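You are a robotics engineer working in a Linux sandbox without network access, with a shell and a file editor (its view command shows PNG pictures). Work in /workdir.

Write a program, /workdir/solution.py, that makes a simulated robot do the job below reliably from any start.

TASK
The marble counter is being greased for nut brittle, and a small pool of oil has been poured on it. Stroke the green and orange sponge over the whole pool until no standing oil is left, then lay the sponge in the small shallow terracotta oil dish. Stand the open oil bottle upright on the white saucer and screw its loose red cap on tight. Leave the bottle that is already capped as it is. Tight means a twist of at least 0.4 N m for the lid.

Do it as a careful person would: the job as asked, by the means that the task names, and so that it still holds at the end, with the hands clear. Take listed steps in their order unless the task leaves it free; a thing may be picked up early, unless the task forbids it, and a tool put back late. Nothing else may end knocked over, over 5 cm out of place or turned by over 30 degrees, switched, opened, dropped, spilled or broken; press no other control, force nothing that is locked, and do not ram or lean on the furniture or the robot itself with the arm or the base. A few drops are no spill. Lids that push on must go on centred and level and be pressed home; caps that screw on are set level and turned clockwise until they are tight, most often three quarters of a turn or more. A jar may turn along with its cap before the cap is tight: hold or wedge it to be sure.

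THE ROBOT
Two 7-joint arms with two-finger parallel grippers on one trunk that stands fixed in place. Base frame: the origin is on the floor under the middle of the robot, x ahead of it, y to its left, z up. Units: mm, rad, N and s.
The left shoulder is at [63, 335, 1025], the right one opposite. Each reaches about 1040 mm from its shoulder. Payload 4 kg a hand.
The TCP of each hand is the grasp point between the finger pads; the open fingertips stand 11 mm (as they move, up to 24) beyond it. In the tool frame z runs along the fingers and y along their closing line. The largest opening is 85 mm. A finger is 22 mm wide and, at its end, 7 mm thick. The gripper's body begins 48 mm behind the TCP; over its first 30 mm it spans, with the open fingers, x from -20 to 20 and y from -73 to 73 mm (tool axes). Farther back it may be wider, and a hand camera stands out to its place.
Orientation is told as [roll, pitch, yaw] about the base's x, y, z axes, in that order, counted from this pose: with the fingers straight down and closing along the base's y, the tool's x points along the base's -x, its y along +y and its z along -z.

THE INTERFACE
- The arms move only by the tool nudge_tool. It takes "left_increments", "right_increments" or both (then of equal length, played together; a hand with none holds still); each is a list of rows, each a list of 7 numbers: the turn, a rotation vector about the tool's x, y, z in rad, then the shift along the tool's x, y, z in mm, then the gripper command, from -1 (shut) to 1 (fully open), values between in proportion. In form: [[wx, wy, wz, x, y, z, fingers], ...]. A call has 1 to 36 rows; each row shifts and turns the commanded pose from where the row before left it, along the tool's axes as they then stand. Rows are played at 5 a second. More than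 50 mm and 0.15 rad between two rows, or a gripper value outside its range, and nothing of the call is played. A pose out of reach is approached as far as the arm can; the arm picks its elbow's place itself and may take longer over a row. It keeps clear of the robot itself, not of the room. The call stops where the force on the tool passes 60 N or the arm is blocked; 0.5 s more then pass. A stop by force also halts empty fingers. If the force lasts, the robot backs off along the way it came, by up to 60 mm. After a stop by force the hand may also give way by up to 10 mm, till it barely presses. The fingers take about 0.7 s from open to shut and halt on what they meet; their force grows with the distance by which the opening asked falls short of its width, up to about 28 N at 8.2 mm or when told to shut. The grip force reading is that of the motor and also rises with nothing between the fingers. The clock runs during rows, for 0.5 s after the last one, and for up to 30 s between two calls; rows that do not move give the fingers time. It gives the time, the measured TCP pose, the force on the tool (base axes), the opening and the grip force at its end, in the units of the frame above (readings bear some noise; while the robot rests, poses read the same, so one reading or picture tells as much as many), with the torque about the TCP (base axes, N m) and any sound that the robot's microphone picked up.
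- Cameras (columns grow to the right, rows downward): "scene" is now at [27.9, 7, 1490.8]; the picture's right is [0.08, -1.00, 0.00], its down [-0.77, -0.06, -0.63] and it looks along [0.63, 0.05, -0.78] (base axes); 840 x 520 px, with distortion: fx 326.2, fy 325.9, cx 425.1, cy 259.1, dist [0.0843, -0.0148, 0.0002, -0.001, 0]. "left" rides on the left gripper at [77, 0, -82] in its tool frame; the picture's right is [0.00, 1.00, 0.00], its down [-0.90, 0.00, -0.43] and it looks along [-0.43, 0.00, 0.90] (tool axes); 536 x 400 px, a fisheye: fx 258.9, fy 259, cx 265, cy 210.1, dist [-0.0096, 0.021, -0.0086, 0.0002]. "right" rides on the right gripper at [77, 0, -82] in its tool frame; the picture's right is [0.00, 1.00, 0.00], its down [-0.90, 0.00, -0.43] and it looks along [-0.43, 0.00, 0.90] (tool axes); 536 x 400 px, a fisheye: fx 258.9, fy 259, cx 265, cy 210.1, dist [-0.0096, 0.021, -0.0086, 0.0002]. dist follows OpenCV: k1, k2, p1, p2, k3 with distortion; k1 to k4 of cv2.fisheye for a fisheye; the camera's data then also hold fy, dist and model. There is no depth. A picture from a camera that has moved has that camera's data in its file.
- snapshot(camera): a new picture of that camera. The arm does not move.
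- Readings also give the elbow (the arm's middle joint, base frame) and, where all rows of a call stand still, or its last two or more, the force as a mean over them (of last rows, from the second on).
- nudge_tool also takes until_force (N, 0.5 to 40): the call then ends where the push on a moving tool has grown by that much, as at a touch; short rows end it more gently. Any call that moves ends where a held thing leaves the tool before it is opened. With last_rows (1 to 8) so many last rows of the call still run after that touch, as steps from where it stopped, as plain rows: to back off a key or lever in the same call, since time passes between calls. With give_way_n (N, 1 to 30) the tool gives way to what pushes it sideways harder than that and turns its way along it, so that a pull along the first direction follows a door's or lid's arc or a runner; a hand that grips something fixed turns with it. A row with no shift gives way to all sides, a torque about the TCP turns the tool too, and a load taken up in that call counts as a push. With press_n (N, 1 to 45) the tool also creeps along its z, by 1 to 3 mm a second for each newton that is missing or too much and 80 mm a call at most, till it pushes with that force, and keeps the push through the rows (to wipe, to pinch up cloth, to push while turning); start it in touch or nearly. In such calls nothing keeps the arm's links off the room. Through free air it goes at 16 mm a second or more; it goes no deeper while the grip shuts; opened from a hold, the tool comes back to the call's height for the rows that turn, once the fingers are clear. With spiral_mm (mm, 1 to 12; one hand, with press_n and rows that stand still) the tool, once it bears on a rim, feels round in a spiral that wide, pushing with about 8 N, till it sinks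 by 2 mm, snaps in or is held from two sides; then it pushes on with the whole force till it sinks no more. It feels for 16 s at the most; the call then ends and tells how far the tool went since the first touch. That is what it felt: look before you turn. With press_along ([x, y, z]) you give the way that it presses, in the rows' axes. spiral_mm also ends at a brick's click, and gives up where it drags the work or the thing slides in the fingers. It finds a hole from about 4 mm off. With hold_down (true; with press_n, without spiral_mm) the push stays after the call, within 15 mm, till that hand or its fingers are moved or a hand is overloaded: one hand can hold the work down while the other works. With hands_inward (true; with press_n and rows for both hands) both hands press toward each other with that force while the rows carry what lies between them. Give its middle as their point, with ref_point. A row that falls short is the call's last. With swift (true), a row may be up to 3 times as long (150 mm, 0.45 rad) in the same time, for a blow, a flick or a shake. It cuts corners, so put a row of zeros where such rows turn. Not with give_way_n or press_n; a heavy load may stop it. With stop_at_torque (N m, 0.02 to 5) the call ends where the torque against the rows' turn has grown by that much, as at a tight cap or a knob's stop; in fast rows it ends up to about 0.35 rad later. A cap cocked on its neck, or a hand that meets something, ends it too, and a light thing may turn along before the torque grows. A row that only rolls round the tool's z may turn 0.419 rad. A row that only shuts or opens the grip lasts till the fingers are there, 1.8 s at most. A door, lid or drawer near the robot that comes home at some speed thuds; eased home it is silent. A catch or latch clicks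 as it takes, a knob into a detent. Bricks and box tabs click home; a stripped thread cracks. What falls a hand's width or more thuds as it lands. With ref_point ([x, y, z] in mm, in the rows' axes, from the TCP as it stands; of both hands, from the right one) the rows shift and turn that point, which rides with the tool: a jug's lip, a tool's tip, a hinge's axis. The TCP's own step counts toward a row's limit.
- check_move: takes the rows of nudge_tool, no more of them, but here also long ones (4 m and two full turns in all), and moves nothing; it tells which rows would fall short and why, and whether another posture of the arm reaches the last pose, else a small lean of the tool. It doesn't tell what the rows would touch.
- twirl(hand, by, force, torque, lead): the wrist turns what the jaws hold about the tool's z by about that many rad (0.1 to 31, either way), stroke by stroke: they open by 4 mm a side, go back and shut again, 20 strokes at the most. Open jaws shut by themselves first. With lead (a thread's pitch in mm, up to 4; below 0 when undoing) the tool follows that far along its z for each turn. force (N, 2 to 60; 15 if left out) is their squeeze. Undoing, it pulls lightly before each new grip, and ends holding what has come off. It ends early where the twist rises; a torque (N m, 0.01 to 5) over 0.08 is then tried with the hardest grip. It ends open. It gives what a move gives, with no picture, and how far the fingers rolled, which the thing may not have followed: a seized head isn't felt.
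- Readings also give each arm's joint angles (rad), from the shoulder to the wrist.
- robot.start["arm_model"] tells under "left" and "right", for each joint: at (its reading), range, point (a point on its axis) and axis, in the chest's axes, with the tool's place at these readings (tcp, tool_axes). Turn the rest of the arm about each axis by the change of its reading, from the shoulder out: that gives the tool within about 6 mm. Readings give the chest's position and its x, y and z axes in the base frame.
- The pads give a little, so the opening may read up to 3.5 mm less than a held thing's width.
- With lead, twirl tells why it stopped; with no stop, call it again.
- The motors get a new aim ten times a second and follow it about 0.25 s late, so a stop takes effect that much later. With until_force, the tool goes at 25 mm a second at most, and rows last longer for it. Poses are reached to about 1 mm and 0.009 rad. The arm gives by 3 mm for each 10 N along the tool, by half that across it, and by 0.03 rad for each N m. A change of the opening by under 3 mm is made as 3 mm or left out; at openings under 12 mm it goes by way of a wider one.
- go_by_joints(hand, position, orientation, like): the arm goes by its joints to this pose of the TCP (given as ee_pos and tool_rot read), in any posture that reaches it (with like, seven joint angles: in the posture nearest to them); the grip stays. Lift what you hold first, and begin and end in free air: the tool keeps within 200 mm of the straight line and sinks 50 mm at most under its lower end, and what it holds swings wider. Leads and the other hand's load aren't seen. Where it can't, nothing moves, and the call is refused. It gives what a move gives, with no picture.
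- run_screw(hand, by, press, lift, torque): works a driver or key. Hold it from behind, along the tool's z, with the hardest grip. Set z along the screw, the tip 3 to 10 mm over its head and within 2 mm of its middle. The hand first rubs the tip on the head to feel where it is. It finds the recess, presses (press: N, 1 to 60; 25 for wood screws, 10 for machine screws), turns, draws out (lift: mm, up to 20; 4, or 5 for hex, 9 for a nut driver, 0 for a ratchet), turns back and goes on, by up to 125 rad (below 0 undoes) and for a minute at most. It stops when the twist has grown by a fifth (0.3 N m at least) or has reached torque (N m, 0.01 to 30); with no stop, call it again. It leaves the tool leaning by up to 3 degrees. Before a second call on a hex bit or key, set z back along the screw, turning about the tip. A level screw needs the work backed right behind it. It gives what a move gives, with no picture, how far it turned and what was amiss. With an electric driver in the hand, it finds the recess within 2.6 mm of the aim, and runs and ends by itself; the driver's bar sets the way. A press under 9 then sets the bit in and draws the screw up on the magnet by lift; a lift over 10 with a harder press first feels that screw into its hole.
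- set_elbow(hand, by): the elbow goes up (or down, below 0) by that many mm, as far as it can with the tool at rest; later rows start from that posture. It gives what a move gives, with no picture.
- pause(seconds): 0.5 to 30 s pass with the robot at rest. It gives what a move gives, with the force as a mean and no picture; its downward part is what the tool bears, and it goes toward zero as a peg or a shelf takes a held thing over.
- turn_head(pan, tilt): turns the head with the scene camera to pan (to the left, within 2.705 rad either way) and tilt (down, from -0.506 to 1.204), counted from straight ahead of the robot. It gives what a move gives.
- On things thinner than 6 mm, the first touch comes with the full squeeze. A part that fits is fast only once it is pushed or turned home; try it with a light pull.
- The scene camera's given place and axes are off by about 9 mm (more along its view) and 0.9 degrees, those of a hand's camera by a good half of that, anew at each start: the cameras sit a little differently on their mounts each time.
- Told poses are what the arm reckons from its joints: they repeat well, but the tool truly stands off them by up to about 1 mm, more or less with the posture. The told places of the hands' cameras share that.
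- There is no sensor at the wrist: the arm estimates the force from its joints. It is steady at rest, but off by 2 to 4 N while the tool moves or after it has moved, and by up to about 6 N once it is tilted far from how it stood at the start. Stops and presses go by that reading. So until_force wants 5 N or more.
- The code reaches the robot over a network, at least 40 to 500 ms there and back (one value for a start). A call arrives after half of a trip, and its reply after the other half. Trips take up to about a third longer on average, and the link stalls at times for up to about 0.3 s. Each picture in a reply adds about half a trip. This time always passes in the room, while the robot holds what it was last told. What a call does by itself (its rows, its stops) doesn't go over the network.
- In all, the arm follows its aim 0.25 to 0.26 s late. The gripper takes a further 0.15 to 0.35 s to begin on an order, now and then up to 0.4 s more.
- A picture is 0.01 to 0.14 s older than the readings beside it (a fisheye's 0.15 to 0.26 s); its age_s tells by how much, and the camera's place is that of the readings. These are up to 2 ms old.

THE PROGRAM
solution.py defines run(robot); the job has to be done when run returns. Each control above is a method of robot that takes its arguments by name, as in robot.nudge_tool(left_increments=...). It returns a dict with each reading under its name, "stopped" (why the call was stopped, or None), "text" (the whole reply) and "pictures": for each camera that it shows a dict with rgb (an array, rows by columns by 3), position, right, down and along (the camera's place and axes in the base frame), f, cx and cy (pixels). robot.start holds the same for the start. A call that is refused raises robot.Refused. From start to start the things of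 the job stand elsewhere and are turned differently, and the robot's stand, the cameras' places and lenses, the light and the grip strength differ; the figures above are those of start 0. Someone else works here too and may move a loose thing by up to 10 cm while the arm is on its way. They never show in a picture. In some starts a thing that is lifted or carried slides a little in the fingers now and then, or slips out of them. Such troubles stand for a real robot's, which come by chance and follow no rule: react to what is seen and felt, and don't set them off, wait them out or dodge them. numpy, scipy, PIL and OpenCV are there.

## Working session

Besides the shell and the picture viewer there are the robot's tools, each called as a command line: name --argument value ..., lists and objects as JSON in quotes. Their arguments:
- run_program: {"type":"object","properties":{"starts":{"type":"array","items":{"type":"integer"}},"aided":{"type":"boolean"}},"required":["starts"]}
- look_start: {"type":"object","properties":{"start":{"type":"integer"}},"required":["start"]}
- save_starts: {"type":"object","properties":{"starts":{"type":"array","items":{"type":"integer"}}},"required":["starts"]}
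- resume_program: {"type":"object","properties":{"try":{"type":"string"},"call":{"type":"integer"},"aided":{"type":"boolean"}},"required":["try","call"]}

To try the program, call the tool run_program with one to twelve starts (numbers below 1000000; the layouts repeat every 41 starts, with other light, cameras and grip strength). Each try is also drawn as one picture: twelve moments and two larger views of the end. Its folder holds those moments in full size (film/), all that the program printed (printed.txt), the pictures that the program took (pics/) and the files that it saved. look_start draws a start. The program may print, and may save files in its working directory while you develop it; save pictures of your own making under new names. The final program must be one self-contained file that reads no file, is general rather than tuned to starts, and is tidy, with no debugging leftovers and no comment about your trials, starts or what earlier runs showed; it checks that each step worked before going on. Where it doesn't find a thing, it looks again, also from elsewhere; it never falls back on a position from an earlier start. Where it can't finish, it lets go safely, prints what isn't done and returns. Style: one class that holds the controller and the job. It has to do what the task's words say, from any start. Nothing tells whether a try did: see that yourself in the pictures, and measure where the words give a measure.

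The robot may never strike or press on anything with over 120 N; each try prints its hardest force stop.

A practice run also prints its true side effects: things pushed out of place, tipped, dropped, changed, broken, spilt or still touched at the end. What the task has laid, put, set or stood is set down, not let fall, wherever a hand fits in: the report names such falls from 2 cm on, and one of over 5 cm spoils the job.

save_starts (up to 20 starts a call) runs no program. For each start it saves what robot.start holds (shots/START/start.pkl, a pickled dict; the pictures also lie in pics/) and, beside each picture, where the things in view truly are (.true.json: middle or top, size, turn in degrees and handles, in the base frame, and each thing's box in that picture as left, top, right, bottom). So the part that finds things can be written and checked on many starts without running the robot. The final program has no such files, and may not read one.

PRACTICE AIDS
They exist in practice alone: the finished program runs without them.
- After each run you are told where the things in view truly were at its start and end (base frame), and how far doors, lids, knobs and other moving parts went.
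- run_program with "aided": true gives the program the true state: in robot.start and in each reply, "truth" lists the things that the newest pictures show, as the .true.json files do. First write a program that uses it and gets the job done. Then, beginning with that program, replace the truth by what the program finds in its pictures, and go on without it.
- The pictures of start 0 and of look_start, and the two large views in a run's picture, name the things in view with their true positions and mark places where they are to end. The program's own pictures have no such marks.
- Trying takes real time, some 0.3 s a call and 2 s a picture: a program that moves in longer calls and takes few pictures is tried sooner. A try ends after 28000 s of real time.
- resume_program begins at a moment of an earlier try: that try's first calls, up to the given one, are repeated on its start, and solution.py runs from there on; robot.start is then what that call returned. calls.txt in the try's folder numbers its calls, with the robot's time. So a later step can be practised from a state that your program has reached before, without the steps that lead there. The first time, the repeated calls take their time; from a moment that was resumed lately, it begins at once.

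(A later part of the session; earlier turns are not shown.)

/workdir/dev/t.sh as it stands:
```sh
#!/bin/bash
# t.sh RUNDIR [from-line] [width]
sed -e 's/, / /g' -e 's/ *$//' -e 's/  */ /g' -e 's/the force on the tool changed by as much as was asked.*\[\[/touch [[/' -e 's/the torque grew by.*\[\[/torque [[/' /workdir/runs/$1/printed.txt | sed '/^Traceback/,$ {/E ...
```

run_program --starts '[42,70,63,54,49,44,51,48,67,57]' --aided true

```text
start 42: the program ran to its end; ended at 386 s after 198 calls; force stops 0; side effects: none; picture: runs/025_start42/film.png
truly, at the start (base frame, mm): polishing pad middle [423.0, -107.0, 946.0]; board oil dish middle [599.0, -5.0, 941.0], turned -112.0 degrees; oil bottle middle [830.0, 12.0, 1029.0], turned 178.0 degrees; saucer middle [287.0, -145.0, 938.0], turned -79.0 degrees; hob front left knob middle [390.0, 160.0, 950.0], turned to 0.0 degrees (shut 0.0, open 160.0); hob back left knob middle [510.0, 160.0, 950.0], turned to 0.0 degrees (shut 0.0, open 160.0); curtain ring middle [232.0, 121.0, 870.0], slid to 0.0 (shut 0.0, open 160.0); curtain ring middle [232.0, 212.0, 870.0], slid to 0.0 (shut 0.0, open 241.0); hob back right knob middle [630.0, 160.0, 950.0], turned to 0.0 degrees (shut 0.0, open 160.0); curtain ring middle [232.0, -15.0, 870.0], slid to 0.0 (shut 0.0, open 80.0); lid middle [620.0, -150.0, 938.0], turned -90.0 degrees; lid middle [737.0, 36.0, 1123.0], turned -80.0 degrees; curtain ring middle [232.0, 344.0, 870.0], slid to 0.0 (shut 0.0, open 321.0)
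truly, at the end (base frame, mm): polishing pad middle [597.0, -5.0, 968.0]; board oil dish middle [599.0, -5.0, 941.0], turned -112.0 degrees; oil bottle middle [286.0, -144.0, 1034.0], turned -155.0 degrees; saucer middle [287.0, -145.0, 938.0], turned -79.0 degrees; lid middle [286.0, -144.0, 1129.0], turned 80.0 degrees; hob front left knob middle [390.0, 160.0, 950.0], turned to 0.0 degrees (shut 0.0, open 160.0); curtain ring middle [232.0, 448.0, 870.0], slid to 0.0 (shut 0.0, open 401.0); curtain ring middle [232.0, 344.0, 870.0], slid to 0.0 (shut 0.0, open 321.0); curtain ring middle [232.0, 567.0, 870.0], slid to 0.0 (shut 0.0, open 481.0); hob back left knob middle [510.0, 160.0, 950.0], turned to 0.0 degrees (shut 0.0, open 160.0); curtain ring middle [232.0, 212.0, 870.0], slid to 0.0 (shut 0.0, open 241.0)
truly, parts that move: hob front left knob turns from 0 (shut) to 160 (open) degrees: 0 at the start, 0 to 0 on the way, 0 at the end; hob back left knob turns from 0 (shut) to 160 (open) degrees: 0 at the start, 0 to 0 on the way, 0 at the end; curtain ring slides from 0 (shut) to 160 (open) mm: 0 at the start, 0 to 0 on the way, 0 at the end; curtain ring slides from 0 (shut) to 241 (open) mm: 0 at the start, 0 to 0 on the way, 0 at the end; hob back right knob turns from 0 (shut) to 160 (open) degrees: 0 at the start, 0 to 0 on the way, 0 at the end; curtain ring slides from 0 (shut) to 80 (open) mm: 0 at the start, 0 to 0 on the way, 0 at the end; curtain ring slides from 0 (shut) to 321 (open) mm: 0 at the start, 0 to 0 on the way, 0 at the end; curtain ring slides from 0 (shut) to 401 (open) mm: 0 at the start, 0 to 0 on the way, 0 at the end

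start 70: the program ran to its end; ended at 423 s after 200 calls; force stops 0; side effects: none; picture: runs/025_start70/film.png
truly, at the start (base frame, mm): polishing pad middle [498.0, -129.0, 946.0]; board oil dish middle [554.0, 75.0, 941.0], turned 168.0 degrees; oil bottle middle [897.0, 60.0, 1029.0], turned 46.0 degrees; saucer middle [340.0, -91.0, 938.0], turned -15.0 degrees; hob front left knob middle [440.0, 210.0, 950.0], turned to 0.0 degrees (shut 0.0, open 160.0); hob back left knob middle [560.0, 210.0, 950.0], turned to 0.0 degrees (shut 0.0, open 160.0); curtain ring middle [282.0, 171.0, 870.0], slid to 0.0 (shut 0.0, open 160.0); curtain ring middle [282.0, 262.0, 870.0], slid to 0.0 (shut 0.0, open 241.0); curtain ring middle [282.0, 35.0, 870.0], slid to 0.0 (shut 0.0, open 80.0); lid middle [670.0, -100.0, 938.0], turned -90.0 degrees; curtain ring middle [282.0, 394.0, 870.0], slid to 0.0 (shut 0.0, open 321.0); hob back right knob middle [680.0, 210.0, 950.0], turned to 0.0 degrees (shut 0.0, open 160.0)
truly, at the end (base frame, mm): polishing pad middle [552.0, 74.0, 968.0]; board oil dish middle [554.0, 75.0, 941.0], turned 168.0 degrees; oil bottle middle [341.0, -93.0, 1034.0], turned 94.0 degrees; saucer middle [340.0, -91.0, 938.0], turned -15.0 degrees; lid middle [341.0, -93.0, 1129.0], turned 92.0 degrees; hob front left knob middle [440.0, 210.0, 950.0], turned to 0.0 degrees (shut 0.0, open 160.0); curtain ring middle [282.0, 394.0, 870.0], slid to 0.0 (shut 0.0, open 321.0); curtain ring middle [282.0, 498.0, 870.0], slid to 0.0 (shut 0.0, open 401.0); curtain ring middle [282.0, 262.0, 870.0], slid to 0.0 (shut 0.0, open 241.0); hob back left knob middle [560.0, 210.0, 950.0], turned to 0.0 degrees (shut 0.0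, open 160.0); curtain ring middle [282.0, 617.0, 870.0], slid to 0.0 (shut 0.0, open 481.0); curtain ring middle [282.0, 171.0, 870.0], slid to 0.0 (shut 0.0, open 160.0)
truly, parts that move: hob front left knob turns from 0 (shut) to 160 (open) degrees: 0 at the start, 0 to 0 on the way, 0 at the end; hob back left knob turns from 0 (shut) to 160 (open) degrees: 0 at the start, 0 to 0 on the way, 0 at the end; curtain ring slides from 0 (shut) to 160 (open) mm: 0 at the start, 0 to 0 on the way, 0 at the end; curtain ring slides from 0 (shut) to 241 (open) mm: 0 at the start, 0 to 0 on the way, 0 at the end; curtain ring slides from 0 (shut) to 80 (open) mm: 0 at the start, 0 to 0 on the way, 0 at the end; curtain ring slides from 0 (shut) to 321 (open) mm: 0 at the start, 0 to 0 on the way, 0 at the end; hob back right knob turns from 0 (shut) to 160 (open) degrees: 0 at the start, 0 to 0 on the way, 0 at the end; curtain ring slides from 0 (shut) to 401 (open) mm: 0 at the start, 0 to 0 on the way, 0 at the end

start 63: the program ran to its end; ended at 390 s after 228 calls; force stops 0; side effects: none; picture: runs/025_start63/film.png
truly, at the start (base frame, mm): polishing pad middle [506.0, -118.0, 946.0]; board oil dish middle [540.0, 98.0, 941.0], turned -30.0 degrees; oil bottle middle [859.0, 74.0, 1029.0], turned 43.0 degrees; saucer middle [360.0, -106.0, 938.0], turned 17.0 degrees; hob front left knob middle [390.0, 210.0, 950.0], turned to 0.0 degrees (shut 0.0, open 160.0); hob back left knob middle [510.0, 210.0, 950.0], turned to 0.0 degrees (shut 0.0, open 160.0); curtain ring middle [232.0, 171.0, 870.0], slid to 0.0 (shut 0.0, open 160.0); curtain ring middle [232.0, 262.0, 870.0], slid to 0.0 (shut 0.0, open 241.0); lid middle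 [620.0, -100.0, 938.0], turned -90.0 degrees; curtain ring middle [232.0, 35.0, 870.0], slid to 0.0 (shut 0.0, open 80.0); hob back right knob middle [630.0, 210.0, 950.0], turned to 0.0 degrees (shut 0.0, open 160.0); lid middle [737.0, 86.0, 1123.0], turned -80.0 degrees; curtain ring middle [232.0, 394.0, 870.0], slid to 0.0 (shut 0.0, open 321.0)
truly, at the end (base frame, mm): polishing pad middle [539.0, 96.0, 968.0]; board oil dish middle [540.0, 98.0, 941.0], turned -30.0 degrees; oil bottle middle [360.0, -107.0, 1034.0], turned -7.0 degrees; saucer middle [360.0, -106.0, 938.0], turned 17.0 degrees; lid middle [360.0, -107.0, 1128.0], turned -20.0 degrees; hob front left knob middle [390.0, 210.0, 950.0], turned to 0.0 degrees (shut 0.0, open 160.0); curtain ring middle [232.0, 394.0, 870.0], slid to 0.0 (shut 0.0, open 321.0); hob back left knob middle [510.0, 210.0, 950.0], turned to 0.0 degrees (shut 0.0, open 160.0); curtain ring middle [232.0, 498.0, 870.0], slid to 0.0 (shut 0.0, open 401.0); curtain ring middle [232.0, 262.0, 870.0], slid to 0.0 (shut 0.0, open 241.0); curtain ring middle [232.0, 171.0, 870.0], slid to 0.0 (shut 0.0, open 160.0)
truly, parts that move: hob front left knob turns from 0 (shut) to 160 (open) degrees: 0 at the start, 0 to 0 on the way, 0 at the end; hob back left knob turns from 0 (shut) to 160 (open) degrees: 0 at the start, 0 to 0 on the way, 0 at the end; curtain ring slides from 0 (shut) to 160 (open) mm: 0 at the start, 0 to 0 on the way, 0 at the end; curtain ring slides from 0 (shut) to 241 (open) mm: 0 at the start, 0 to 0 on the way, 0 at the end; curtain ring slides from 0 (shut) to 80 (open) mm: 0 at the start, 0 to 0 on the way, 0 at the end; hob back right knob turns from 0 (shut) to 160 (open) degrees: 0 at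 the start, 0 to 0 on the way, 0 at the end; curtain ring slides from 0 (shut) to 321 (open) mm: 0 at the start, 0 to 0 on the way, 0 at the end; curtain ring slides from 0 (shut) to 401 (open) mm: 0 at the start, 0 to 0 on the way, 0 at the end

start 54: the program ran to its end; ended at 383 s after 213 calls; force stops 0; side effects: none; picture: runs/025_start54/film.png
truly, at the start (base frame, mm): polishing pad middle [552.0, -110.0, 946.0]; board oil dish middle [623.0, 78.0, 941.0], turned -97.0 degrees; oil bottle middle [960.0, 60.0, 1029.0], turned 121.0 degrees; saucer middle [398.0, -79.0, 938.0], turned 6.0 degrees; hob front left knob middle [440.0, 210.0, 950.0], turned to 0.0 degrees (shut 0.0, open 160.0); hob back left knob middle [560.0, 210.0, 950.0], turned to 0.0 degrees (shut 0.0, open 160.0); curtain ring middle [282.0, 171.0, 870.0], slid to 0.0 (shut 0.0, open 160.0); curtain ring middle [282.0, 262.0, 870.0], slid to 0.0 (shut 0.0, open 241.0); curtain ring middle [282.0, 35.0, 870.0], slid to 0.0 (shut 0.0, open 80.0); curtain ring middle [282.0, 394.0, 870.0], slid to 0.0 (shut 0.0, open 321.0)
truly, at the end (base frame, mm): polishing pad middle [622.0, 77.0, 968.0]; board oil dish middle [623.0, 78.0, 941.0], turned -97.0 degrees; oil bottle middle [398.0, -79.0, 1034.0], turned 73.0 degrees; saucer middle [398.0, -79.0, 938.0], turned 6.0 degrees; lid middle [398.0, -79.0, 1128.0], turned -30.0 degrees; hob front left knob middle [440.0, 210.0, 950.0], turned to 0.0 degrees (shut 0.0, open 160.0); curtain ring middle [282.0, 394.0, 870.0], slid to 0.0 (shut 0.0, open 321.0); curtain ring middle [282.0, 498.0, 870.0], slid to 0.0 (shut 0.0, open 401.0); curtain ring middle [282.0, 262.0, 870.0], slid to 0.0 (shut 0.0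, open 241.0); hob back left knob middle [560.0, 210.0, 950.0], turned to 0.0 degrees (shut 0.0, open 160.0); curtain ring middle [282.0, 617.0, 870.0], slid to 0.0 (shut 0.0, open 481.0); curtain ring middle [282.0, 171.0, 870.0], slid to 0.0 (shut 0.0, open 160.0)
truly, parts that move: hob front left knob turns from 0 (shut) to 160 (open) degrees: 0 at the start, 0 to 0 on the way, 0 at the end; hob back left knob turns from 0 (shut) to 160 (open) degrees: 0 at the start, 0 to 0 on the way, 0 at the end; curtain ring slides from 0 (shut) to 160 (open) mm: 0 at the start, 0 to 0 on the way, 0 at the end; curtain ring slides from 0 (shut) to 241 (open) mm: 0 at the start, 0 to 0 on the way, 0 at the end; curtain ring slides from 0 (shut) to 80 (open) mm: 0 at the start, 0 to 0 on the way, 0 at the end; curtain ring slides from 0 (shut) to 321 (open) mm: 0 at the start, 0 to 0 on the way, 0 at the end; curtain ring slides from 0 (shut) to 401 (open) mm: 0 at the start, 0 to 0 on the way, 0 at the end; curtain ring slides from 0 (shut) to 481 (open) mm: 0 at the start, 0 to 0 on the way, 0 at the end

start 49: the program ran to its end; ended at 386 s after 207 calls; force stops 0; side effects: none; picture: runs/025_start49/film.png
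truly, at the start (base frame, mm): polishing pad middle [573.0, -122.0, 946.0]; board oil dish middle [695.0, -62.0, 941.0], turned -178.0 degrees; oil bottle middle [805.0, -50.0, 1029.0], turned -95.0 degrees; saucer middle [391.0, -153.0, 938.0], turned 3.0 degrees; hob front left knob middle [490.0, 160.0, 950.0], turned to 0.0 degrees (shut 0.0, open 160.0); curtain ring middle [332.0, 121.0, 870.0], slid to 0.0 (shut 0.0, open 160.0); hob back left knob middle [610.0, 160.0, 950.0], turned to 0.0 degrees (shut 0.0, open 160.0); curtain ring middle [332.0, 212.0, 870.0], slid to 0.0 (shut 0.0, open 241.0)
truly, at the end (base frame, mm): polishing pad middle [693.0, -62.0, 968.0]; board oil dish middle [695.0, -62.0, 941.0], turned -178.0 degrees; oil bottle middle [392.0, -155.0, 1034.0], turned -80.0 degrees; saucer middle [391.0, -153.0, 938.0], turned 3.0 degrees; lid middle [392.0, -155.0, 1129.0], turned 18.0 degrees; curtain ring middle [332.0, 448.0, 870.0], slid to 0.0 (shut 0.0, open 401.0); curtain ring middle [332.0, 344.0, 870.0], slid to 0.0 (shut 0.0, open 321.0); curtain ring middle [332.0, 567.0, 870.0], slid to 0.0 (shut 0.0, open 481.0); hob front left knob middle [490.0, 160.0, 950.0], turned to 0.0 degrees (shut 0.0, open 160.0); curtain ring middle [332.0, 212.0, 870.0], slid to 0.0 (shut 0.0, open 241.0); curtain ring middle [332.0, 652.0, 870.0], slid to 0.0 (shut 0.0, open 562.0)
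truly, parts that move: hob front left knob turns from 0 (shut) to 160 (open) degrees: 0 at the start, 0 to 0 on the way, 0 at the end; curtain ring slides from 0 (shut) to 160 (open) mm: 0 at the start, 0 to 0 on the way, 0 at the end; hob back left knob turns from 0 (shut) to 160 (open) degrees: 0 at the start, 0 to 0 on the way, 0 at the end; curtain ring slides from 0 (shut) to 241 (open) mm: 0 at the start, 0 to 0 on the way, 0 at the end; curtain ring slides from 0 (shut) to 401 (open) mm: 0 at the start, 0 to 0 on the way, 0 at the end; curtain ring slides from 0 (shut) to 321 (open) mm: 0 at the start, 0 to 0 on the way, 0 at the end; curtain ring slides from 0 (shut) to 481 (open) mm: 0 at the start, 0 to 0 on the way, 0 at the end; curtain ring slides from 0 (shut) to 562 (open) mm: 0 at the start, 0 to 0 on the way, 0 at the end

start 44: the program ran to its end; ended at 414 s after 205 calls; force stops 0; side effects: none; picture: runs/025_start44/film.png
truly, at the start (base frame, mm): polishing pad middle [617.0, -121.0, 946.0]; board oil dish middle [572.0, 59.0, 941.0], turned -169.0 degrees; oil bottle middle [774.0, -17.0, 1029.0], turned 156.0 degrees; saucer middle [385.0, -109.0, 938.0], turned 8.0 degrees; hob front left knob middle [490.0, 210.0, 950.0], turned to 0.0 degrees (shut 0.0, open 160.0); curtain ring middle [332.0, 171.0, 870.0], slid to 0.0 (shut 0.0, open 160.0); curtain ring middle [332.0, 262.0, 870.0], slid to 0.0 (shut 0.0, open 241.0); hob back left knob middle [610.0, 210.0, 950.0], turned to 0.0 degrees (shut 0.0, open 160.0)
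truly, at the end (base frame, mm): polishing pad middle [570.0, 56.0, 968.0]; board oil dish middle [572.0, 59.0, 941.0], turned -169.0 degrees; oil bottle middle [387.0, -108.0, 1034.0], turned 165.0 degrees; saucer middle [385.0, -109.0, 938.0], turned 8.0 degrees; lid middle [387.0, -108.0, 1128.0], turned -31.0 degrees; curtain ring middle [332.0, 394.0, 870.0], slid to 0.0 (shut 0.0, open 321.0); hob front left knob middle [490.0, 210.0, 950.0], turned to 0.0 degrees (shut 0.0, open 160.0); curtain ring middle [332.0, 498.0, 870.0], slid to 0.0 (shut 0.0, open 401.0); curtain ring middle [332.0, 262.0, 870.0], slid to 0.0 (shut 0.0, open 241.0); curtain ring middle [332.0, 617.0, 870.0], slid to 0.0 (shut 0.0, open 481.0); curtain ring middle [332.0, 171.0, 870.0], slid to 0.0 (shut 0.0, open 160.0); hob back left knob middle [610.0, 210.0, 950.0], turned to 0.0 degrees (shut 0.0, open 160.0)
truly, parts that move: hob front left knob turns from 0 (shut) to 160 (open) degrees: 0 at the start, 0 to 0 on the way, 0 at the end; curtain ring slides from 0 (shut) to 160 (open) mm: 0 at the start, 0 to 0 on the way, 0 at the end; curtain ring slides from 0 (shut) to 241 (open) mm: 0 at the start, 0 to 0 on the way, 0 at the end; hob back left knob turns from 0 (shut) to 160 (open) degrees: 0 at the start, 0 to 0 on the way, 0 at the end; curtain ring slides from 0 (shut) to 321 (open) mm: 0 at the start, 0 to 0 on the way, 0 at the end; curtain ring slides from 0 (shut) to 401 (open) mm: 0 at the start, 0 to 0 on the way, 0 at the end; curtain ring slides from 0 (shut) to 481 (open) mm: 0 at the start, 0 to 0 on the way, 0 at the end; hob back right knob turns from 0 (shut) to 160 (open) degrees: 0 at the start, 0 to 0 on the way, 0 at the end

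start 51: the program ran to its end; ended at 391 s after 225 calls; force stops 0; side effects: none; picture: runs/025_start51/film.png
truly, at the start (base frame, mm): polishing pad middle [600.0, -64.0, 946.0]; board oil dish middle [589.0, 49.0, 941.0], turned 178.0 degrees; oil bottle middle [739.0, 123.0, 1029.0], turned 8.0 degrees; saucer middle [467.0, -98.0, 938.0], turned 179.0 degrees; hob front left knob middle [490.0, 210.0, 950.0], turned to 0.0 degrees (shut 0.0, open 160.0); curtain ring middle [332.0, 171.0, 870.0], slid to 0.0 (shut 0.0, open 160.0); curtain ring middle [332.0, 262.0, 870.0], slid to 0.0 (shut 0.0, open 241.0); curtain ring middle [332.0, 35.0, 870.0], slid to 0.0 (shut 0.0, open 80.0); hob back left knob middle [610.0, 210.0, 950.0], turned to 0.0 degrees (shut 0.0, open 160.0); curtain ring middle [332.0, 394.0, 870.0], slid to 0.0 (shut 0.0, open 321.0)
truly, at the end (base frame, mm): polishing pad middle [587.0, 48.0, 968.0]; board oil dish middle [589.0, 49.0, 941.0], turned 178.0 degrees; oil bottle middle [469.0, -100.0, 1034.0], turned 14.0 degrees; saucer middle [467.0, -98.0, 938.0], turned 179.0 degrees; lid middle [469.0, -100.0, 1128.0], turned -28.0 degrees; curtain ring middle [332.0, 394.0, 870.0], slid to 0.0 (shut 0.0, open 321.0); hob front left knob middle [490.0, 210.0, 950.0], turned to 0.0 degrees (shut 0.0, open 160.0); curtain ring middle [332.0, 498.0, 870.0], slid to 0.0 (shut 0.0, open 401.0); curtain ring middle [332.0, 262.0, 870.0], slid to 0.0 (shut 0.0, open 241.0); curtain ring middle [332.0, 617.0, 870.0], slid to 0.0 (shut 0.0, open 481.0); curtain ring middle [332.0, 171.0, 870.0], slid to 0.0 (shut 0.0, open 160.0); hob back left knob middle [610.0, 210.0, 950.0], turned to 0.0 degrees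 (shut 0.0, open 160.0)
truly, parts that move: hob front left knob turns from 0 (shut) to 160 (open) degrees: 0 at the start, 0 to 0 on the way, 0 at the end; curtain ring slides from 0 (shut) to 160 (open) mm: 0 at the start, 0 to 0 on the way, 0 at the end; curtain ring slides from 0 (shut) to 241 (open) mm: 0 at the start, 0 to 0 on the way, 0 at the end; curtain ring slides from 0 (shut) to 80 (open) mm: 0 at the start, 0 to 0 on the way, 0 at the end; hob back left knob turns from 0 (shut) to 160 (open) degrees: 0 at the start, 0 to 0 on the way, 0 at the end; curtain ring slides from 0 (shut) to 321 (open) mm: 0 at the start, 0 to 0 on the way, 0 at the end; curtain ring slides from 0 (shut) to 401 (open) mm: 0 at the start, 0 to 0 on the way, 0 at the end; curtain ring slides from 0 (shut) to 481 (open) mm: 0 at the start, 0 to 0 on the way, 0 at the end

start 48: the program ran to its end; ended at 466 s after 228 calls; force stops 0; side effects: none; picture: runs/025_start48/film.png
truly, at the start (base frame, mm): polishing pad middle [554.0, -126.0, 946.0]; board oil dish middle [676.0, 55.0, 941.0], turned 177.0 degrees; oil bottle middle [794.0, -82.0, 1029.0], turned -82.0 degrees; saucer middle [407.0, -137.0, 938.0], turned -164.0 degrees; hob front left knob middle [490.0, 160.0, 950.0], turned to 0.0 degrees (shut 0.0, open 160.0); curtain ring middle [332.0, 121.0, 870.0], slid to 0.0 (shut 0.0, open 160.0); hob back left knob middle [610.0, 160.0, 950.0], turned to 0.0 degrees (shut 0.0, open 160.0); curtain ring middle [332.0, 212.0, 870.0], slid to 0.0 (shut 0.0, open 241.0)
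truly, at the end (base frame, mm): polishing pad middle [676.0, 57.0, 968.0]; board oil dish middle [676.0, 55.0, 941.0], turned 177.0 degrees; oil bottle middle [408.0, -137.0, 1034.0], turned -75.0 degrees; saucer middle [407.0, -137.0, 938.0], turned -164.0 degrees; lid middle [408.0, -137.0, 1129.0], turned -21.0 degrees; curtain ring middle [332.0, 448.0, 870.0], slid to 0.0 (shut 0.0, open 401.0); curtain ring middle [332.0, 344.0, 870.0], slid to 0.0 (shut 0.0, open 321.0); curtain ring middle [332.0, 567.0, 870.0], slid to 0.0 (shut 0.0, open 481.0); hob front left knob middle [490.0, 160.0, 950.0], turned to 0.0 degrees (shut 0.0, open 160.0); curtain ring middle [332.0, 212.0, 870.0], slid to 0.0 (shut 0.0, open 241.0); curtain ring middle [332.0, 652.0, 870.0], slid to 0.0 (shut 0.0, open 562.0)
truly, parts that move: hob front left knob turns from 0 (shut) to 160 (open) degrees: 0 at the start, 0 to 0 on the way, 0 at the end; curtain ring slides from 0 (shut) to 160 (open) mm: 0 at the start, 0 to 0 on the way, 0 at the end; hob back left knob turns from 0 (shut) to 160 (open) degrees: 0 at the start, 0 to 0 on the way, 0 at the end; curtain ring slides from 0 (shut) to 241 (open) mm: 0 at the start, 0 to 0 on the way, 0 at the end; curtain ring slides from 0 (shut) to 401 (open) mm: 0 at the start, 0 to 0 on the way, 0 at the end; curtain ring slides from 0 (shut) to 321 (open) mm: 0 at the start, 0 to 0 on the way, 0 at the end; curtain ring slides from 0 (shut) to 481 (open) mm: 0 at the start, 0 to 0 on the way, 0 at the end; curtain ring slides from 0 (shut) to 562 (open) mm: 0 at the start, 0 to 0 on the way, 0 at the end

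start 67: the program ran to its end; ended at 388 s after 206 calls; force stops 0; side effects: none; picture: runs/025_start67/film.png
truly, at the start (base frame, mm): polishing pad middle [489.0, -129.0, 946.0]; board oil dish middle [533.0, 36.0, 941.0], turned 7.0 degrees; oil bottle middle [702.0, -58.0, 1029.0], turned -64.0 degrees; saucer middle [323.0, -87.0, 938.0], turned -104.0 degrees; hob front left knob middle [390.0, 210.0, 950.0], turned to 0.0 degrees (shut 0.0, open 160.0); hob back left knob middle [510.0, 210.0, 950.0], turned to 0.0 degrees (shut 0.0, open 160.0); lid middle [737.0, 86.0, 1123.0], turned -80.0 degrees; curtain ring middle [232.0, 35.0, 870.0], slid to 0.0 (shut 0.0, open 80.0); curtain ring middle [232.0, 171.0, 870.0], slid to 0.0 (shut 0.0, open 160.0); hob back right knob middle [630.0, 210.0, 950.0], turned to 0.0 degrees (shut 0.0, open 160.0); lid middle [620.0, -100.0, 938.0], turned -90.0 degrees; curtain ring middle [232.0, 262.0, 870.0], slid to 0.0 (shut 0.0, open 241.0); vinegar bottle middle [737.0, 86.0, 1029.0], turned -80.0 degrees
truly, at the end (base frame, mm): polishing pad middle [533.0, 34.0, 968.0]; board oil dish middle [533.0, 36.0, 941.0], turned 7.0 degrees; oil bottle middle [321.0, -88.0, 1034.0], turned -55.0 degrees; saucer middle [323.0, -87.0, 938.0], turned -104.0 degrees; lid middle [321.0, -88.0, 1128.0], turned -11.0 degrees; hob front left knob middle [390.0, 210.0, 950.0], turned to 0.0 degrees (shut 0.0, open 160.0); curtain ring middle [232.0, 394.0, 870.0], slid to 0.0 (shut 0.0, open 321.0); hob back left knob middle [510.0, 210.0, 950.0], turned to 0.0 degrees (shut 0.0, open 160.0); curtain ring middle [232.0, 498.0, 870.0], slid to 0.0 (shut 0.0, open 401.0); curtain ring middle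 [232.0, 262.0, 870.0], slid to 0.0 (shut 0.0, open 241.0); curtain ring middle [232.0, 617.0, 870.0], slid to 0.0 (shut 0.0, open 481.0); curtain ring middle [232.0, 171.0, 870.0], slid to 0.0 (shut 0.0, open 160.0)
truly, parts that move: hob front left knob turns from 0 (shut) to 160 (open) degrees: 0 at the start, 0 to 0 on the way, 0 at the end; hob back left knob turns from 0 (shut) to 160 (open) degrees: 0 at the start, 0 to 0 on the way, 0 at the end; curtain ring slides from 0 (shut) to 80 (open) mm: 0 at the start, 0 to 0 on the way, 0 at the end; curtain ring slides from 0 (shut) to 160 (open) mm: 0 at the start, 0 to 0 on the way, 0 at the end; hob back right knob turns from 0 (shut) to 160 (open) degrees: 0 at the start, 0 to 0 on the way, 0 at the end; curtain ring slides from 0 (shut) to 241 (open) mm: 0 at the start, 0 to 0 on the way, 0 at the end; curtain ring slides from 0 (shut) to 321 (open) mm: 0 at the start, 0 to 0 on the way, 0 at the end; curtain ring slides from 0 (shut) to 401 (open) mm: 0 at the start, 0 to 0 on the way, 0 at the end

start 57: the program ran to its end; ended at 465 s after 207 calls; force stops 0; side effects: none; picture: runs/025_start57/film.png
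truly, at the start (base frame, mm): polishing pad middle [563.0, -93.0, 946.0]; board oil dish middle [564.0, 55.0, 941.0], turned -78.0 degrees; oil bottle middle [696.0, -9.0, 1029.0], turned 75.0 degrees; saucer middle [365.0, -95.0, 938.0], turned -90.0 degrees; hob front left knob middle [440.0, 210.0, 950.0], turned to 0.0 degrees (shut 0.0, open 160.0); hob back left knob middle [560.0, 210.0, 950.0], turned to 0.0 degrees (shut 0.0, open 160.0); curtain ring middle [282.0, 171.0, 870.0], slid to 0.0 (shut 0.0, open 160.0); curtain ring middle [282.0, 262.0, 870.0], slid to 0.0 (shut 0.0, open 241.0); curtain ring middle [282.0, 35.0, 870.0], slid to 0.0 (shut 0.0, open 80.0); curtain ring middle [282.0, 394.0, 870.0], slid to 0.0 (shut 0.0, open 321.0); lid middle [670.0, -100.0, 938.0], turned -90.0 degrees; hob back right knob middle [680.0, 210.0, 950.0], turned to 0.0 degrees (shut 0.0, open 160.0)
truly, at the end (base frame, mm): polishing pad middle [563.0, 50.0, 968.0]; board oil dish middle [564.0, 55.0, 941.0], turned -78.0 degrees; oil bottle middle [365.0, -93.0, 1034.0], turned 64.0 degrees; saucer middle [365.0, -95.0, 938.0], turned -90.0 degrees; lid middle [365.0, -93.0, 1128.0], turned 85.0 degrees; hob front left knob middle [440.0, 210.0, 950.0], turned to 0.0 degrees (shut 0.0, open 160.0); curtain ring middle [282.0, 394.0, 870.0], slid to 0.0 (shut 0.0, open 321.0); curtain ring middle [282.0, 498.0, 870.0], slid to 0.0 (shut 0.0, open 401.0); curtain ring middle [282.0, 262.0, 870.0], slid to 0.0 (shut 0.0, open 241.0); hob back left knob middle [560.0, 210.0, 950.0], turned to 0.0 degrees (shut 0.0, open 160.0); curtain ring middle [282.0, 617.0, 870.0], slid to 0.0 (shut 0.0, open 481.0); curtain ring middle [282.0, 171.0, 870.0], slid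 to 0.0 (shut 0.0, open 160.0)
truly, parts that move: hob front left knob turns from 0 (shut) to 160 (open) degrees: 0 at the start, 0 to 0 on the way, 0 at the end; hob back left knob turns from 0 (shut) to 160 (open) degrees: 0 at the start, 0 to 0 on the way, 0 at the end; curtain ring slides from 0 (shut) to 160 (open) mm: 0 at the start, 0 to 0 on the way, 0 at the end; curtain ring slides from 0 (shut) to 241 (open) mm: 0 at the start, 0 to 0 on the way, 0 at the end; curtain ring slides from 0 (shut) to 80 (open) mm: 0 at the start, 0 to 0 on the way, 0 at the end; curtain ring slides from 0 (shut) to 321 (open) mm: 0 at the start, 0 to 0 on the way, 0 at the end; hob back right knob turns from 0 (shut) to 160 (open) degrees: 0 at the start, 0 to 0 on the way, 0 at the end; curtain ring slides from 0 (shut) to 401 (open) mm: 0 at the start, 0 to 0 on the way, 0 at the end
```

```bash
cd /workdir; for s in 42 70 63 54 49 44 51 48 67 57; do echo "== $s"; dev/t.sh 025_start$s 1 170 | grep "While\|job is\|Not done\|SEARCH\|TRUTH\|ARM\|HOLDS\|oil cells\|Error\|Abort\|SOUND\|stopped\|parked\|go_by"; done
```

```text
== 42
[35 t71] go_by_joints left None
[71 t144] oil cells 0
[187 t363] stopped: row 6 (right hand): torque [[0.5 0.2 -0.3]]
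[197 t383] go_by_joints right None
The job is done.
== 70
[49 t108] go_by_joints right None
[72 t157] oil cells 0
[94 t208] go_by_joints left None
[171 t353] ARM right [ 341. -94.2 1143.7] [129.7 -0.2] err [ 0.9 -1.1 -3.8] F [-0.2 1.2 1.9] elbow -2.0
[186 t398] stopped: row 5 (right hand): torque [[-1.8 1.6 2.4]]
The job is done.
== 63
[71 t132] oil cells 0
[74 t136] SEARCH dish
[164 t290] stopped: row 10 (left hand): torque [[0.1 1.5 0.5]]
[191 t337] stopped: row 10 (left hand): torque [[-0.3 1.1 1.5]]
[191 t337] ARM left [ 357.8 -105. 1149.7] [-43.4 14.7] err [-4.4 -1.2 0.8] F [-0.3 1.1 1.5] elbow -10.0
[210 t362] stopped: row 7 (left hand): torque [[-1.4 0.4 1.1]]
[210 t362] ARM left [ 357.5 -105.3 1150.2] [-33.9 15.2] err [-4.8 -1.5 1. ] F [-1.4 0.4 1.1] elbow -8.0
The job is done.
== 54
[34 t65] go_by_joints left None
[50 t99] go_by_joints right None
[66 t121] HOLDS True 4.2
[71 t141] HOLDS True 4.2
[73 t142] oil cells 0
[85 t158] TRUTH polishing pad [622.0 78.0 964.0] -> [622.0 77.0 968.0] tilt None held [None None]
[93 t173] SEARCH bottle
[128 t243] ARM left [ 379.6 11.3 1150. ] [-80. 68.8] err [-0.7 0.7 -4.1] F [3.3 2.1 3.2] elbow -0.0
[195 t357] stopped: row 3 (left hand): torque [[0.9 0.7 0.4]]
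[195 t357] ARM left [ 393.3 -78.6 1150. ] [-20.2 15.2] err [-5.2 -2.3 0.7] F [0.9 0.7 0.4] elbow 1.0
The job is done.
== 49
[46 t86] parked right [26. 78.9 13. ] [-0.03 -0.154 0.482 1.421 -0.279 1.78 1.311]
[70 t132] oil cells 0
[116 t219] ARM right [ 376.2 -240.9 1153.2] [80. 66.1] err [-0.3 2.1 -4.4] F [-1.3 -2.7 1.2] elbow -1.0
[120 t228] go_by_joints right None
[125 t239] ARM right [ 392.2 -251.6 1042.9] [90.2 80.1] err [-0.6 0.6 -0.5] F [-1.2 -1.6 2.4] elbow -174.0
[129 t247] ARM right [ 392.8 -199.5 1007.8] [90.2 80.2] err [ 0.6 0.4 -1. ] F [-0.3 -2.6 2.8] elbow -188.0
[132 t250] ARM right [ 392.2 -161.1 1002.4] [89.8 80. ] err [-0. 0.4 0.4] F [0.6 -2.1 0.3] elbow -196.0
[133 t250] ARM right [ 391.7 -155.9 1000.2] [89.8 80. ] err [-0.5 -0.3 -0.8] F [-0.4 -1.9 2.5] elbow -198.0
[175 t314] ARM left [ 383.5 -153.2 1143.6] [-9.9 23.2] err [-0.5 0.4 -6.9] F [-0.1 0.5 1.9] elbow -6.0
[190 t350] stopped: row 3 (left hand): torque [[-0.7 -0.4 0.3]]
[190 t350] ARM left [ 384.3 -152.3 1150.8] [-18.6 23.9] err [-8.4 -4.1 0.9] F [-0.7 -0.4 0.3] elbow -3.0
[200 t364] ARM right [ 391.4 -254.3 1018.3] [89.6 79.9] err [ 0.1 -0.3 0.4] F [-1.9 -2.6 1.5] elbow -181.0
[204 t374] go_by_joints left None
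[207 t386] go_by_joints right None
The job is done.
== 44
[68 t141] oil cells 0
[81 t163] TRUTH polishing pad [570.0 57.0 964.0] -> [570.0 56.0 968.0] tilt None held [None None]
[89 t179] SEARCH bottle
[171 t341] ARM left [ 381.7 -107.5 1146. ] [-10.1 17.5] err [ 0.4 -0.1 -4.1] F [1.8 -0.5 3.0] elbow -2.0
[186 t379] stopped: row 3 (left hand): torque [[1.7 0.0 3.1]]
[186 t379] ARM left [ 381.7 -106.3 1150.1] [-19.6 18. ] err [-6.4 -3. 0.7] F [1.7 0.0 3.1] elbow -0.0
[204 t411] go_by_joints left None
[205 t414] parked right [30.8 53.1 1.1] [-1.028 -0.122 -0.3 1.401 -0.405 1.841 1.494]
The job is done.
== 51
[69 t132] oil cells 0
[117 t220] parked right [40.9 60.1 -0.2] [-1.377 -0.134 -0.572 1.396 -0.443 1.868 1.55]
[174 t308] ARM left [ 461.6 -99.4 1145. ] [-0.2 23.3] err [-0.6 0.5 -5.5] F [0.3 -1.5 -0.1] elbow -19.0
[185 t330] stopped: row 6 (left hand): torque [[-1.9 1.3 1.2]]
[185 t330] ARM left [ 462.6 -98.1 1150.5] [-18.7 23.7] err [-7.8 -5.1 0.6] F [-1.9 1.3 1.2] elbow -12.0
[204 t358] stopped: row 19 (left hand): torque [[-0.4 2.1 1.6]]
[223 t386] parked left [-25.9 60.9 -8. ] [0.525 -0.248 0.82 1.422 -0.136 1.747 1.131]
The job is done.
== 48
[48 t106] go_by_joints right None
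[70 t154] HOLDS True 4.4
[72 t156] oil cells 0
[93 t196] SEARCH bottle
[185 t395] stopped: row 18 (left hand): torque [[-2.1 1.0 2.4]]
[205 t425] stopped: row 3 (left hand): torque [[-0.8 -0.2 0.7]]
[205 t425] ARM left [ 400.4 -133.7 1150.1] [-18.5 23.9] err [-8.5 -4.4 1. ] F [-0.8 -0.2 0.7] elbow -3.0
[227 t463] go_by_joints left None
The job is done.
== 67
[47 t86] parked right [ 15.1 -93.8 -35. ] [-1.852 0.552 -2.18 1.388 0.272 1.761 0.635]
[47 t86] parked right [ 15.1 -93.8 -35. ] [-1.852 0.552 -2.18 1.388 0.272 1.761 0.635]
[52 t98] parked right [ 16.2 -94.1 -35. ] [-1.85 0.552 -2.178 1.389 0.272 1.759 0.635]
[70 t139] oil cells 0
[73 t143] SEARCH dish
[73 t143] parked right [ 15.9 -93.9 -35.1] [-1.848 0.552 -2.178 1.389 0.274 1.759 0.635]
[88 t162] parked right [ 16. -95. -35.2] [-1.848 0.552 -2.178 1.389 0.274 1.759 0.635]
[126 t243] parked right [18.3 77. 16.8] [-2.536 0.197 -2.145 1.381 -0.171 1.759 1.223]
[138 t261] ARM right [ 324.2 -93.7 1002. ] [110.1 80. ] err [ 0.3 0.7 -0. ] F [-4.1 4.2 -3.0] elbow -141.0
[139 t262] ARM right [ 321.8 -89.1 1000.8] [110. 79.9] err [-0.1 -0.2 -0.2] F [-4.8 4.0 -3.9] elbow -144.0
[186 t355] stopped: row 4 (left hand): torque [[0.0 -1.3 -1.3]]
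[206 t388] go_by_joints right None
The job is done.
== 57
[50 t121] go_by_joints right None
[72 t172] oil cells 0
[189 t430] stopped: row 5 (right hand): torque [[-0.3 0.8 0.2]]
The job is done.
```

```bash
cd /workdir; for s in 42 70 63 54 49 44 51 48 67 57; do echo "== $s $(dev/t.sh 025_start$s 1 170 | grep -c SPOIL)"; dev/t.sh 025_start$s 1 170 | grep "feel" | awk '{printf "%s ", $4}'; echo; done; dev/t.sh 025_start51 1 150 | sed -n '/t30[0-9]\]/,$p' | head -60
```

```text
== 42 5
0.04 0.05 0.01 0.00 0.09 -0.07 0.70 
== 70 5
0.14 0.14 0.11 0.09 -0.01 0.10 0.11 0.61 0.74 0.85 
== 63 5
-0.02 -0.13 -0.12 -0.09 -0.10 -0.07 -0.01 -0.04 -0.01 -0.14 -0.19 -0.31 -0.12 -0.18 -0.11 -0.17 -0.09 -0.09 -0.14 -0.16 0.23 0.32 0.41 0.46 0.68 
== 54 5
-0.04 -0.14 -0.10 -0.12 -0.03 -0.02 0.41 0.51 0.65 0.65 0.71 
== 49 5
0.21 0.08 0.21 0.23 0.10 0.01 0.07 0.03 0.59 0.61 0.80 
== 44 5
-0.12 -0.03 0.05 0.11 0.00 -0.08 -0.04 0.39 0.44 0.61 0.47 0.68 
== 51 5
0.15 0.11 0.07 0.06 0.08 0.06 -0.01 0.01 0.10 0.07 0.09 0.10 0.01 0.05 0.17 0.53 0.72 0.60 0.83 0.84 0.88 
== 48 5
0.43 0.51 0.52 0.41 0.40 0.61 0.56 0.56 0.51 0.44 0.49 0.60 0.45 0.74 0.89 1.03 0.70 1.04 0.88 1.09 
== 67 5
0.39 0.28 0.26 0.19 0.17 0.30 0.71 0.87 0.88 0.90 1.18 
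== 57 5
-0.00 0.20 0.12 0.12 0.13 0.03 0.10 0.34 0.64 0.69 0.89 0.92 1.06 
[171 t300] feel 0.08 (0.21 -0.05) pull 4.2 (-5.9) [ 470.4 -91.2 1153.9] hd -1.72
[173 t304] grip left 46 -> 46.5 F 0.1 [ 470.4 -91.2 1152.4]
[174 t308] ARM left [ 461.6 -99.4 1145. ] [-0.2 23.3] err [-0.6 0.5 -5.5] F [0.3 -1.5 -0.1] elbow -19.0
[176 t311] grip left 0 -> 31.3 F 30.8 [ 462.2 -100.2 1150.7]
[177 t312] feel 0.06 (0.16 -0.04) pull -1.6 (2.1) [ 462.2 -100.2 1150.7] hd 0.00
[183 t326] grip left 0 -> 31.3 F 31.1 [ 462.8 -99.7 1150.8]
[184 t327] feel -0.01 (-0.03 -0.00) pull -0.4 (-0.8) [ 462.7 -99.7 1150.8] hd -0.00
[185 t330] stopped: row 6 (left hand): torque [[-1.9 1.3 1.2]]
[185 t330] ARM left [ 462.6 -98.1 1150.5] [-18.7 23.7] err [-7.8 -5.1 0.6] F [-1.9 1.3 1.2] elbow -12.0
[187 t332] feel 0.01 (-0.02 0.04) pull -1.4 (1.0) [ 463.2 -97.3 1150.4] hd -0.41
[189 t334] feel 0.10 (0.18 0.03) pull -1.7 (1.7) [ 463.6 -96.8 1150.5] hd -0.49
[191 t337] feel 0.07 (0.13 0.02) pull -0.6 (-0.5) [ 463.9 -96.4 1150.5] hd -0.57
[193 t339] feel 0.09 (0.13 0.05) pull -1.0 (0.7) [ 463.9 -95.7 1150.3] hd -0.65
[195 t341] feel 0.10 (0.15 0.04) pull -1.7 (2.0) [ 464.4 -95.5 1150.2] hd -0.72
[197 t344] feel 0.01 (-0.05 0.08) pull -1.4 (1.2) [ 464.4 -95.5 1150.2] hd -0.81
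[199 t346] feel 0.05 (0.02 0.08) pull -1.5 (1.7) [ 465.2 -95. 1150.4] hd -0.89
[202 t352] grip left 0 -> 31.5 F 30.6 [ 461.9 -99.7 1150.6]
[203 t354] feel 0.17 (0.22 0.11) pull -1.3 (1.2) [ 461.8 -99.7 1150.6] hd -0.00
[204 t358] stopped: row 19 (left hand): torque [[-0.4 2.1 1.6]]
[206 t360] feel 0.53 (0.41 0.65) pull -0.6 (-0.4) [ 467.5 -92.7 1149.8] hd -1.24
[208 t362] feel 0.72 (0.54 0.89) pull -0.3 (-0.7) [ 468.1 -92.3 1150. ] hd -1.31
[210 t365] feel 0.60 (0.60 0.60) pull -0.3 (-0.7) [ 468.7 -92.3 1150. ] hd -1.40
[212 t367] feel 0.83 (0.82 0.84) pull -0.6 (0.0) [ 469. -92. 1150.] hd -1.47
[214 t370] feel 0.84 (0.79 0.90) pull -0.7 (0.0) [ 469.9 -92.2 1150.1] hd -1.54
[216 t372] feel 0.88 (0.81 0.95) pull -0.1 (-0.9) [ 470.6 -91.9 1150.1] hd -1.63
[222 t381] lid [469.0 -100.0 1128.0] vlid [837.0 86.0 1123.0] bottle [469.0 -100.0 1034.0] 0 pose [ 469.8 -91.8 1195. ]
[222 t381] find bottle ['l'] [468.2 -99.6] err [-0.8 0.4]
[223 t386] parked left [-25.9 60.9 -8. ] [0.525 -0.248 0.82 1.422 -0.136 1.747 1.131]
The job is done.
```

View /workdir/runs/025_start70/film.png

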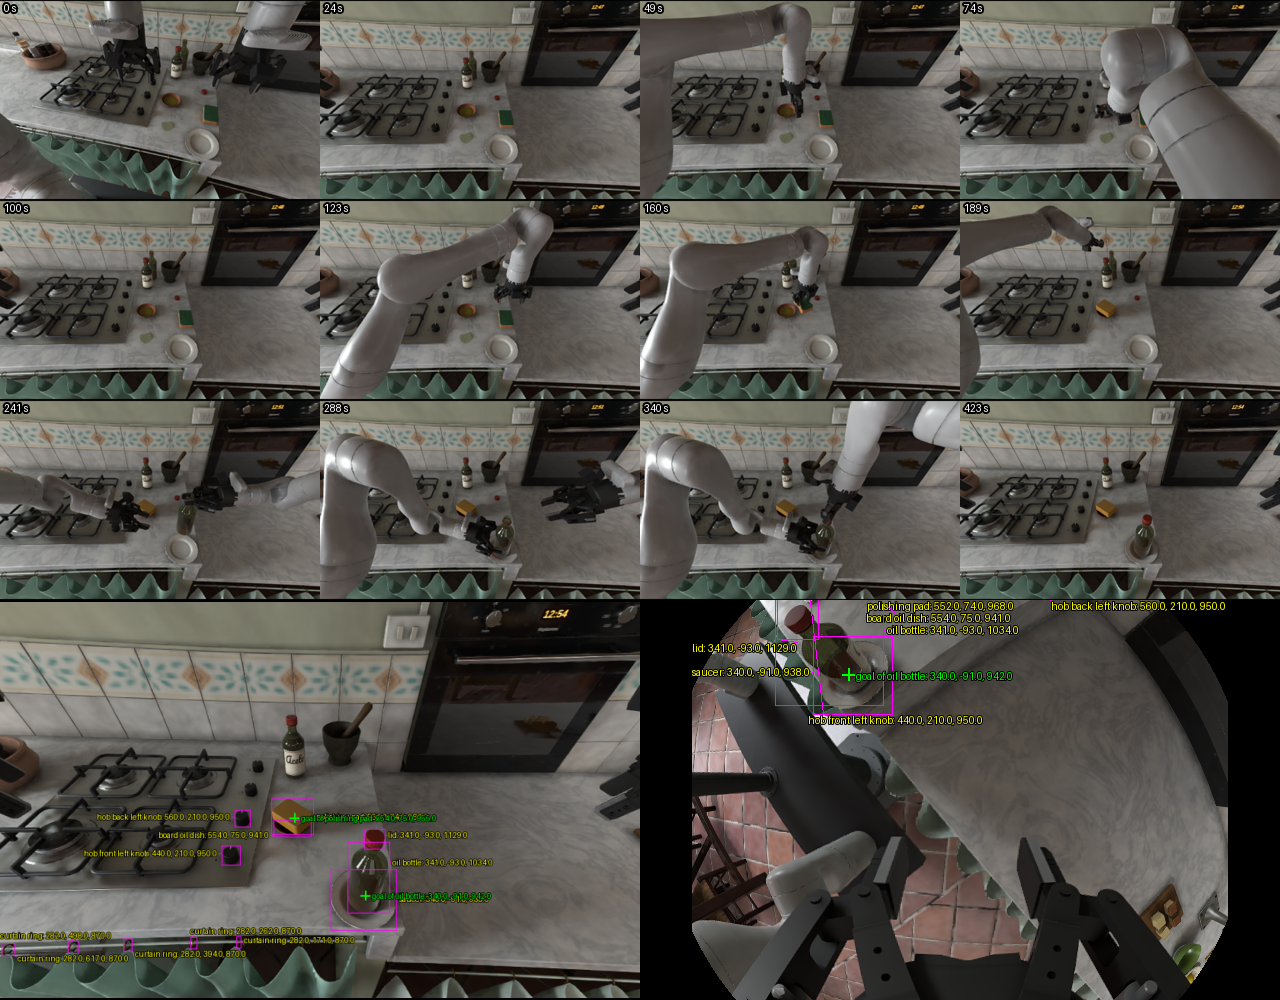

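```bash
cd /workdir; dev/t.sh 025_start48 1 170 | sed -n '/t35[0-9]\]/,$p' | head -60; for s in 42 70 63 54 49 44 51 48 67 57; do echo "$s $(dev/t.sh 025_start$s 1 170 | grep "grip .* 0 -> 3" | tail -1)"; done
```

```text
[170 t355] SPIRAL ['ol went since the first touch: [2.4 -1.5 -9.1]'] : it sank and bears again or is held from two sides; the comm [(array([ 402.5 -128.7 1153. ]) [-0.8 -
[171 t356] feel 0.51 (0.05 0.96) pull -1.7 (1.0) [ 402.4 -128.8 1153. ] hd -0.89
[174 t363] feel 0.52 (0.00 1.04) pull 2.8 (-4.4) [ 409.6 -127.6 1153.8] hd -1.74
[176 t368] grip left 46 -> 46.4 F 0.0 [ 409.1 -126.8 1151.9]
[178 t373] grip left 0 -> 31.2 F 35.5 [ 399.7 -134.5 1150.5]
[179 t374] feel 0.41 (-0.07 0.88) pull -1.5 (-0.2) [ 399.7 -134.5 1150.5] hd -0.17
[183 t389] grip left 0 -> 31.6 F 35.8 [ 400. -135.1 1150.8]
[184 t390] feel 0.40 (-0.07 0.86) pull -1.0 (-0.6) [ 400. -135.1 1150.8] hd -0.17
[185 t395] stopped: row 18 (left hand): torque [[-2.1 1.0 2.4]]
[187 t398] feel 0.61 (0.28 0.95) pull -1.6 (1.9) [ 406. -128.6 1150. ] hd -1.39
[189 t400] feel 0.56 (0.19 0.93) pull -1.2 (0.9) [ 406.8 -128.5 1149.7] hd -1.48
[191 t403] feel 0.56 (0.18 0.95) pull -1.6 (1.7) [ 407.3 -128.4 1149.8] hd -1.55
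[193 t406] feel 0.51 (0.07 0.95) pull -1.5 (1.6) [ 408. -128.4 1149.6] hd -1.64
[195 t408] feel 0.44 (-0.06 0.93) pull -1.8 (2.1) [ 408.6 -128.6 1149.7] hd -1.71
[197 t411] feel 0.49 (0.08 0.91) pull -2.0 (2.5) [ 409.2 -128.5 1149.4] hd -1.80
[199 t414] feel 0.60 (0.18 1.02) pull -1.8 (2.1) [ 409.6 -128.7 1149.6] hd -1.87
[203 t422] grip left 0 -> 31.6 F 36.1 [ 400. -134.7 1150. ]
[204 t424] feel 0.45 (-0.07 0.98) pull -1.0 (0.1) [ 400. -134.7 1150. ] hd -0.18
[205 t425] stopped: row 3 (left hand): torque [[-0.8 -0.2 0.7]]
[205 t425] ARM left [ 400.4 -133.7 1150.1] [-18.5 23.9] err [-8.5 -4.4 1. ] F [-0.8 -0.2 0.7] elbow -3.0
[207 t428] feel 0.74 (0.35 1.14) pull -1.6 (0.6) [ 401. -133. 1150.] hd -0.39
[209 t430] feel 0.89 (0.44 1.33) pull -0.9 (-0.3) [ 401.4 -132.2 1149.9] hd -0.46
[211 t433] feel 1.03 (0.59 1.48) pull -1.6 (1.5) [ 401.4 -132. 1149.8] hd -0.54
[213 t436] feel 0.70 (0.25 1.15) pull -0.9 (1.3) [ 401.7 -131.8 1149.9] hd -0.63
[215 t438] feel 1.04 (0.63 1.46) pull -1.4 (0.6) [ 402. -131.2 1150. ] hd -0.70
[217 t441] feel 0.88 (0.45 1.30) pull -1.9 (1.4) [ 402.5 -130.9 1150. ] hd -0.78
[219 t444] feel 1.09 (0.75 1.43) pull -1.6 (0.7) [ 403.3 -130.4 1149.9] hd -0.86
[225 t453] lid [408.0 -137.0 1129.0] vlid [837.0 36.0 1123.0] bottle [408.0 -137.0 1034.0] 0 pose [ 403.2 -130.1 1194.9]
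[225 t453] find bottle ['l'] [ 406.5 -135.7] err [-1.5 1.3]
[227 t463] go_by_joints left None
The job is done.
42 [185 t360] grip right 0 -> 31.1 F 31.2 [ 284.6 -143.5 1147.1]
70 [184 t394] grip right 0 -> 31.6 F 29.8 [ 340.3 -93.2 1148.1]
63 [208 t359] grip left 0 -> 31.3 F 32.8 [ 356.6 -107.3 1150.1]
54 [193 t354] grip left 0 -> 31.2 F 35.9 [ 392.8 -79.8 1150.2]
49 [188 t347] grip left 0 -> 31.2 F 35.8 [ 383.8 -153.5 1150.8]
44 [184 t375] grip left 0 -> 31.3 F 30.7 [ 381.3 -107.4 1150.3]
51 [202 t352] grip left 0 -> 31.5 F 30.6 [ 461.9 -99.7 1150.6]
48 [203 t422] grip left 0 -> 31.6 F 36.1 [ 400. -134.7 1150. ]
67 [184 t352] grip left 0 -> 31.5 F 41.8 [ 319.6 -87.8 1148.9]
57 [187 t427] grip right 0 -> 31.5 F 43.9 [ 365.4 -92.6 1148.2]
```

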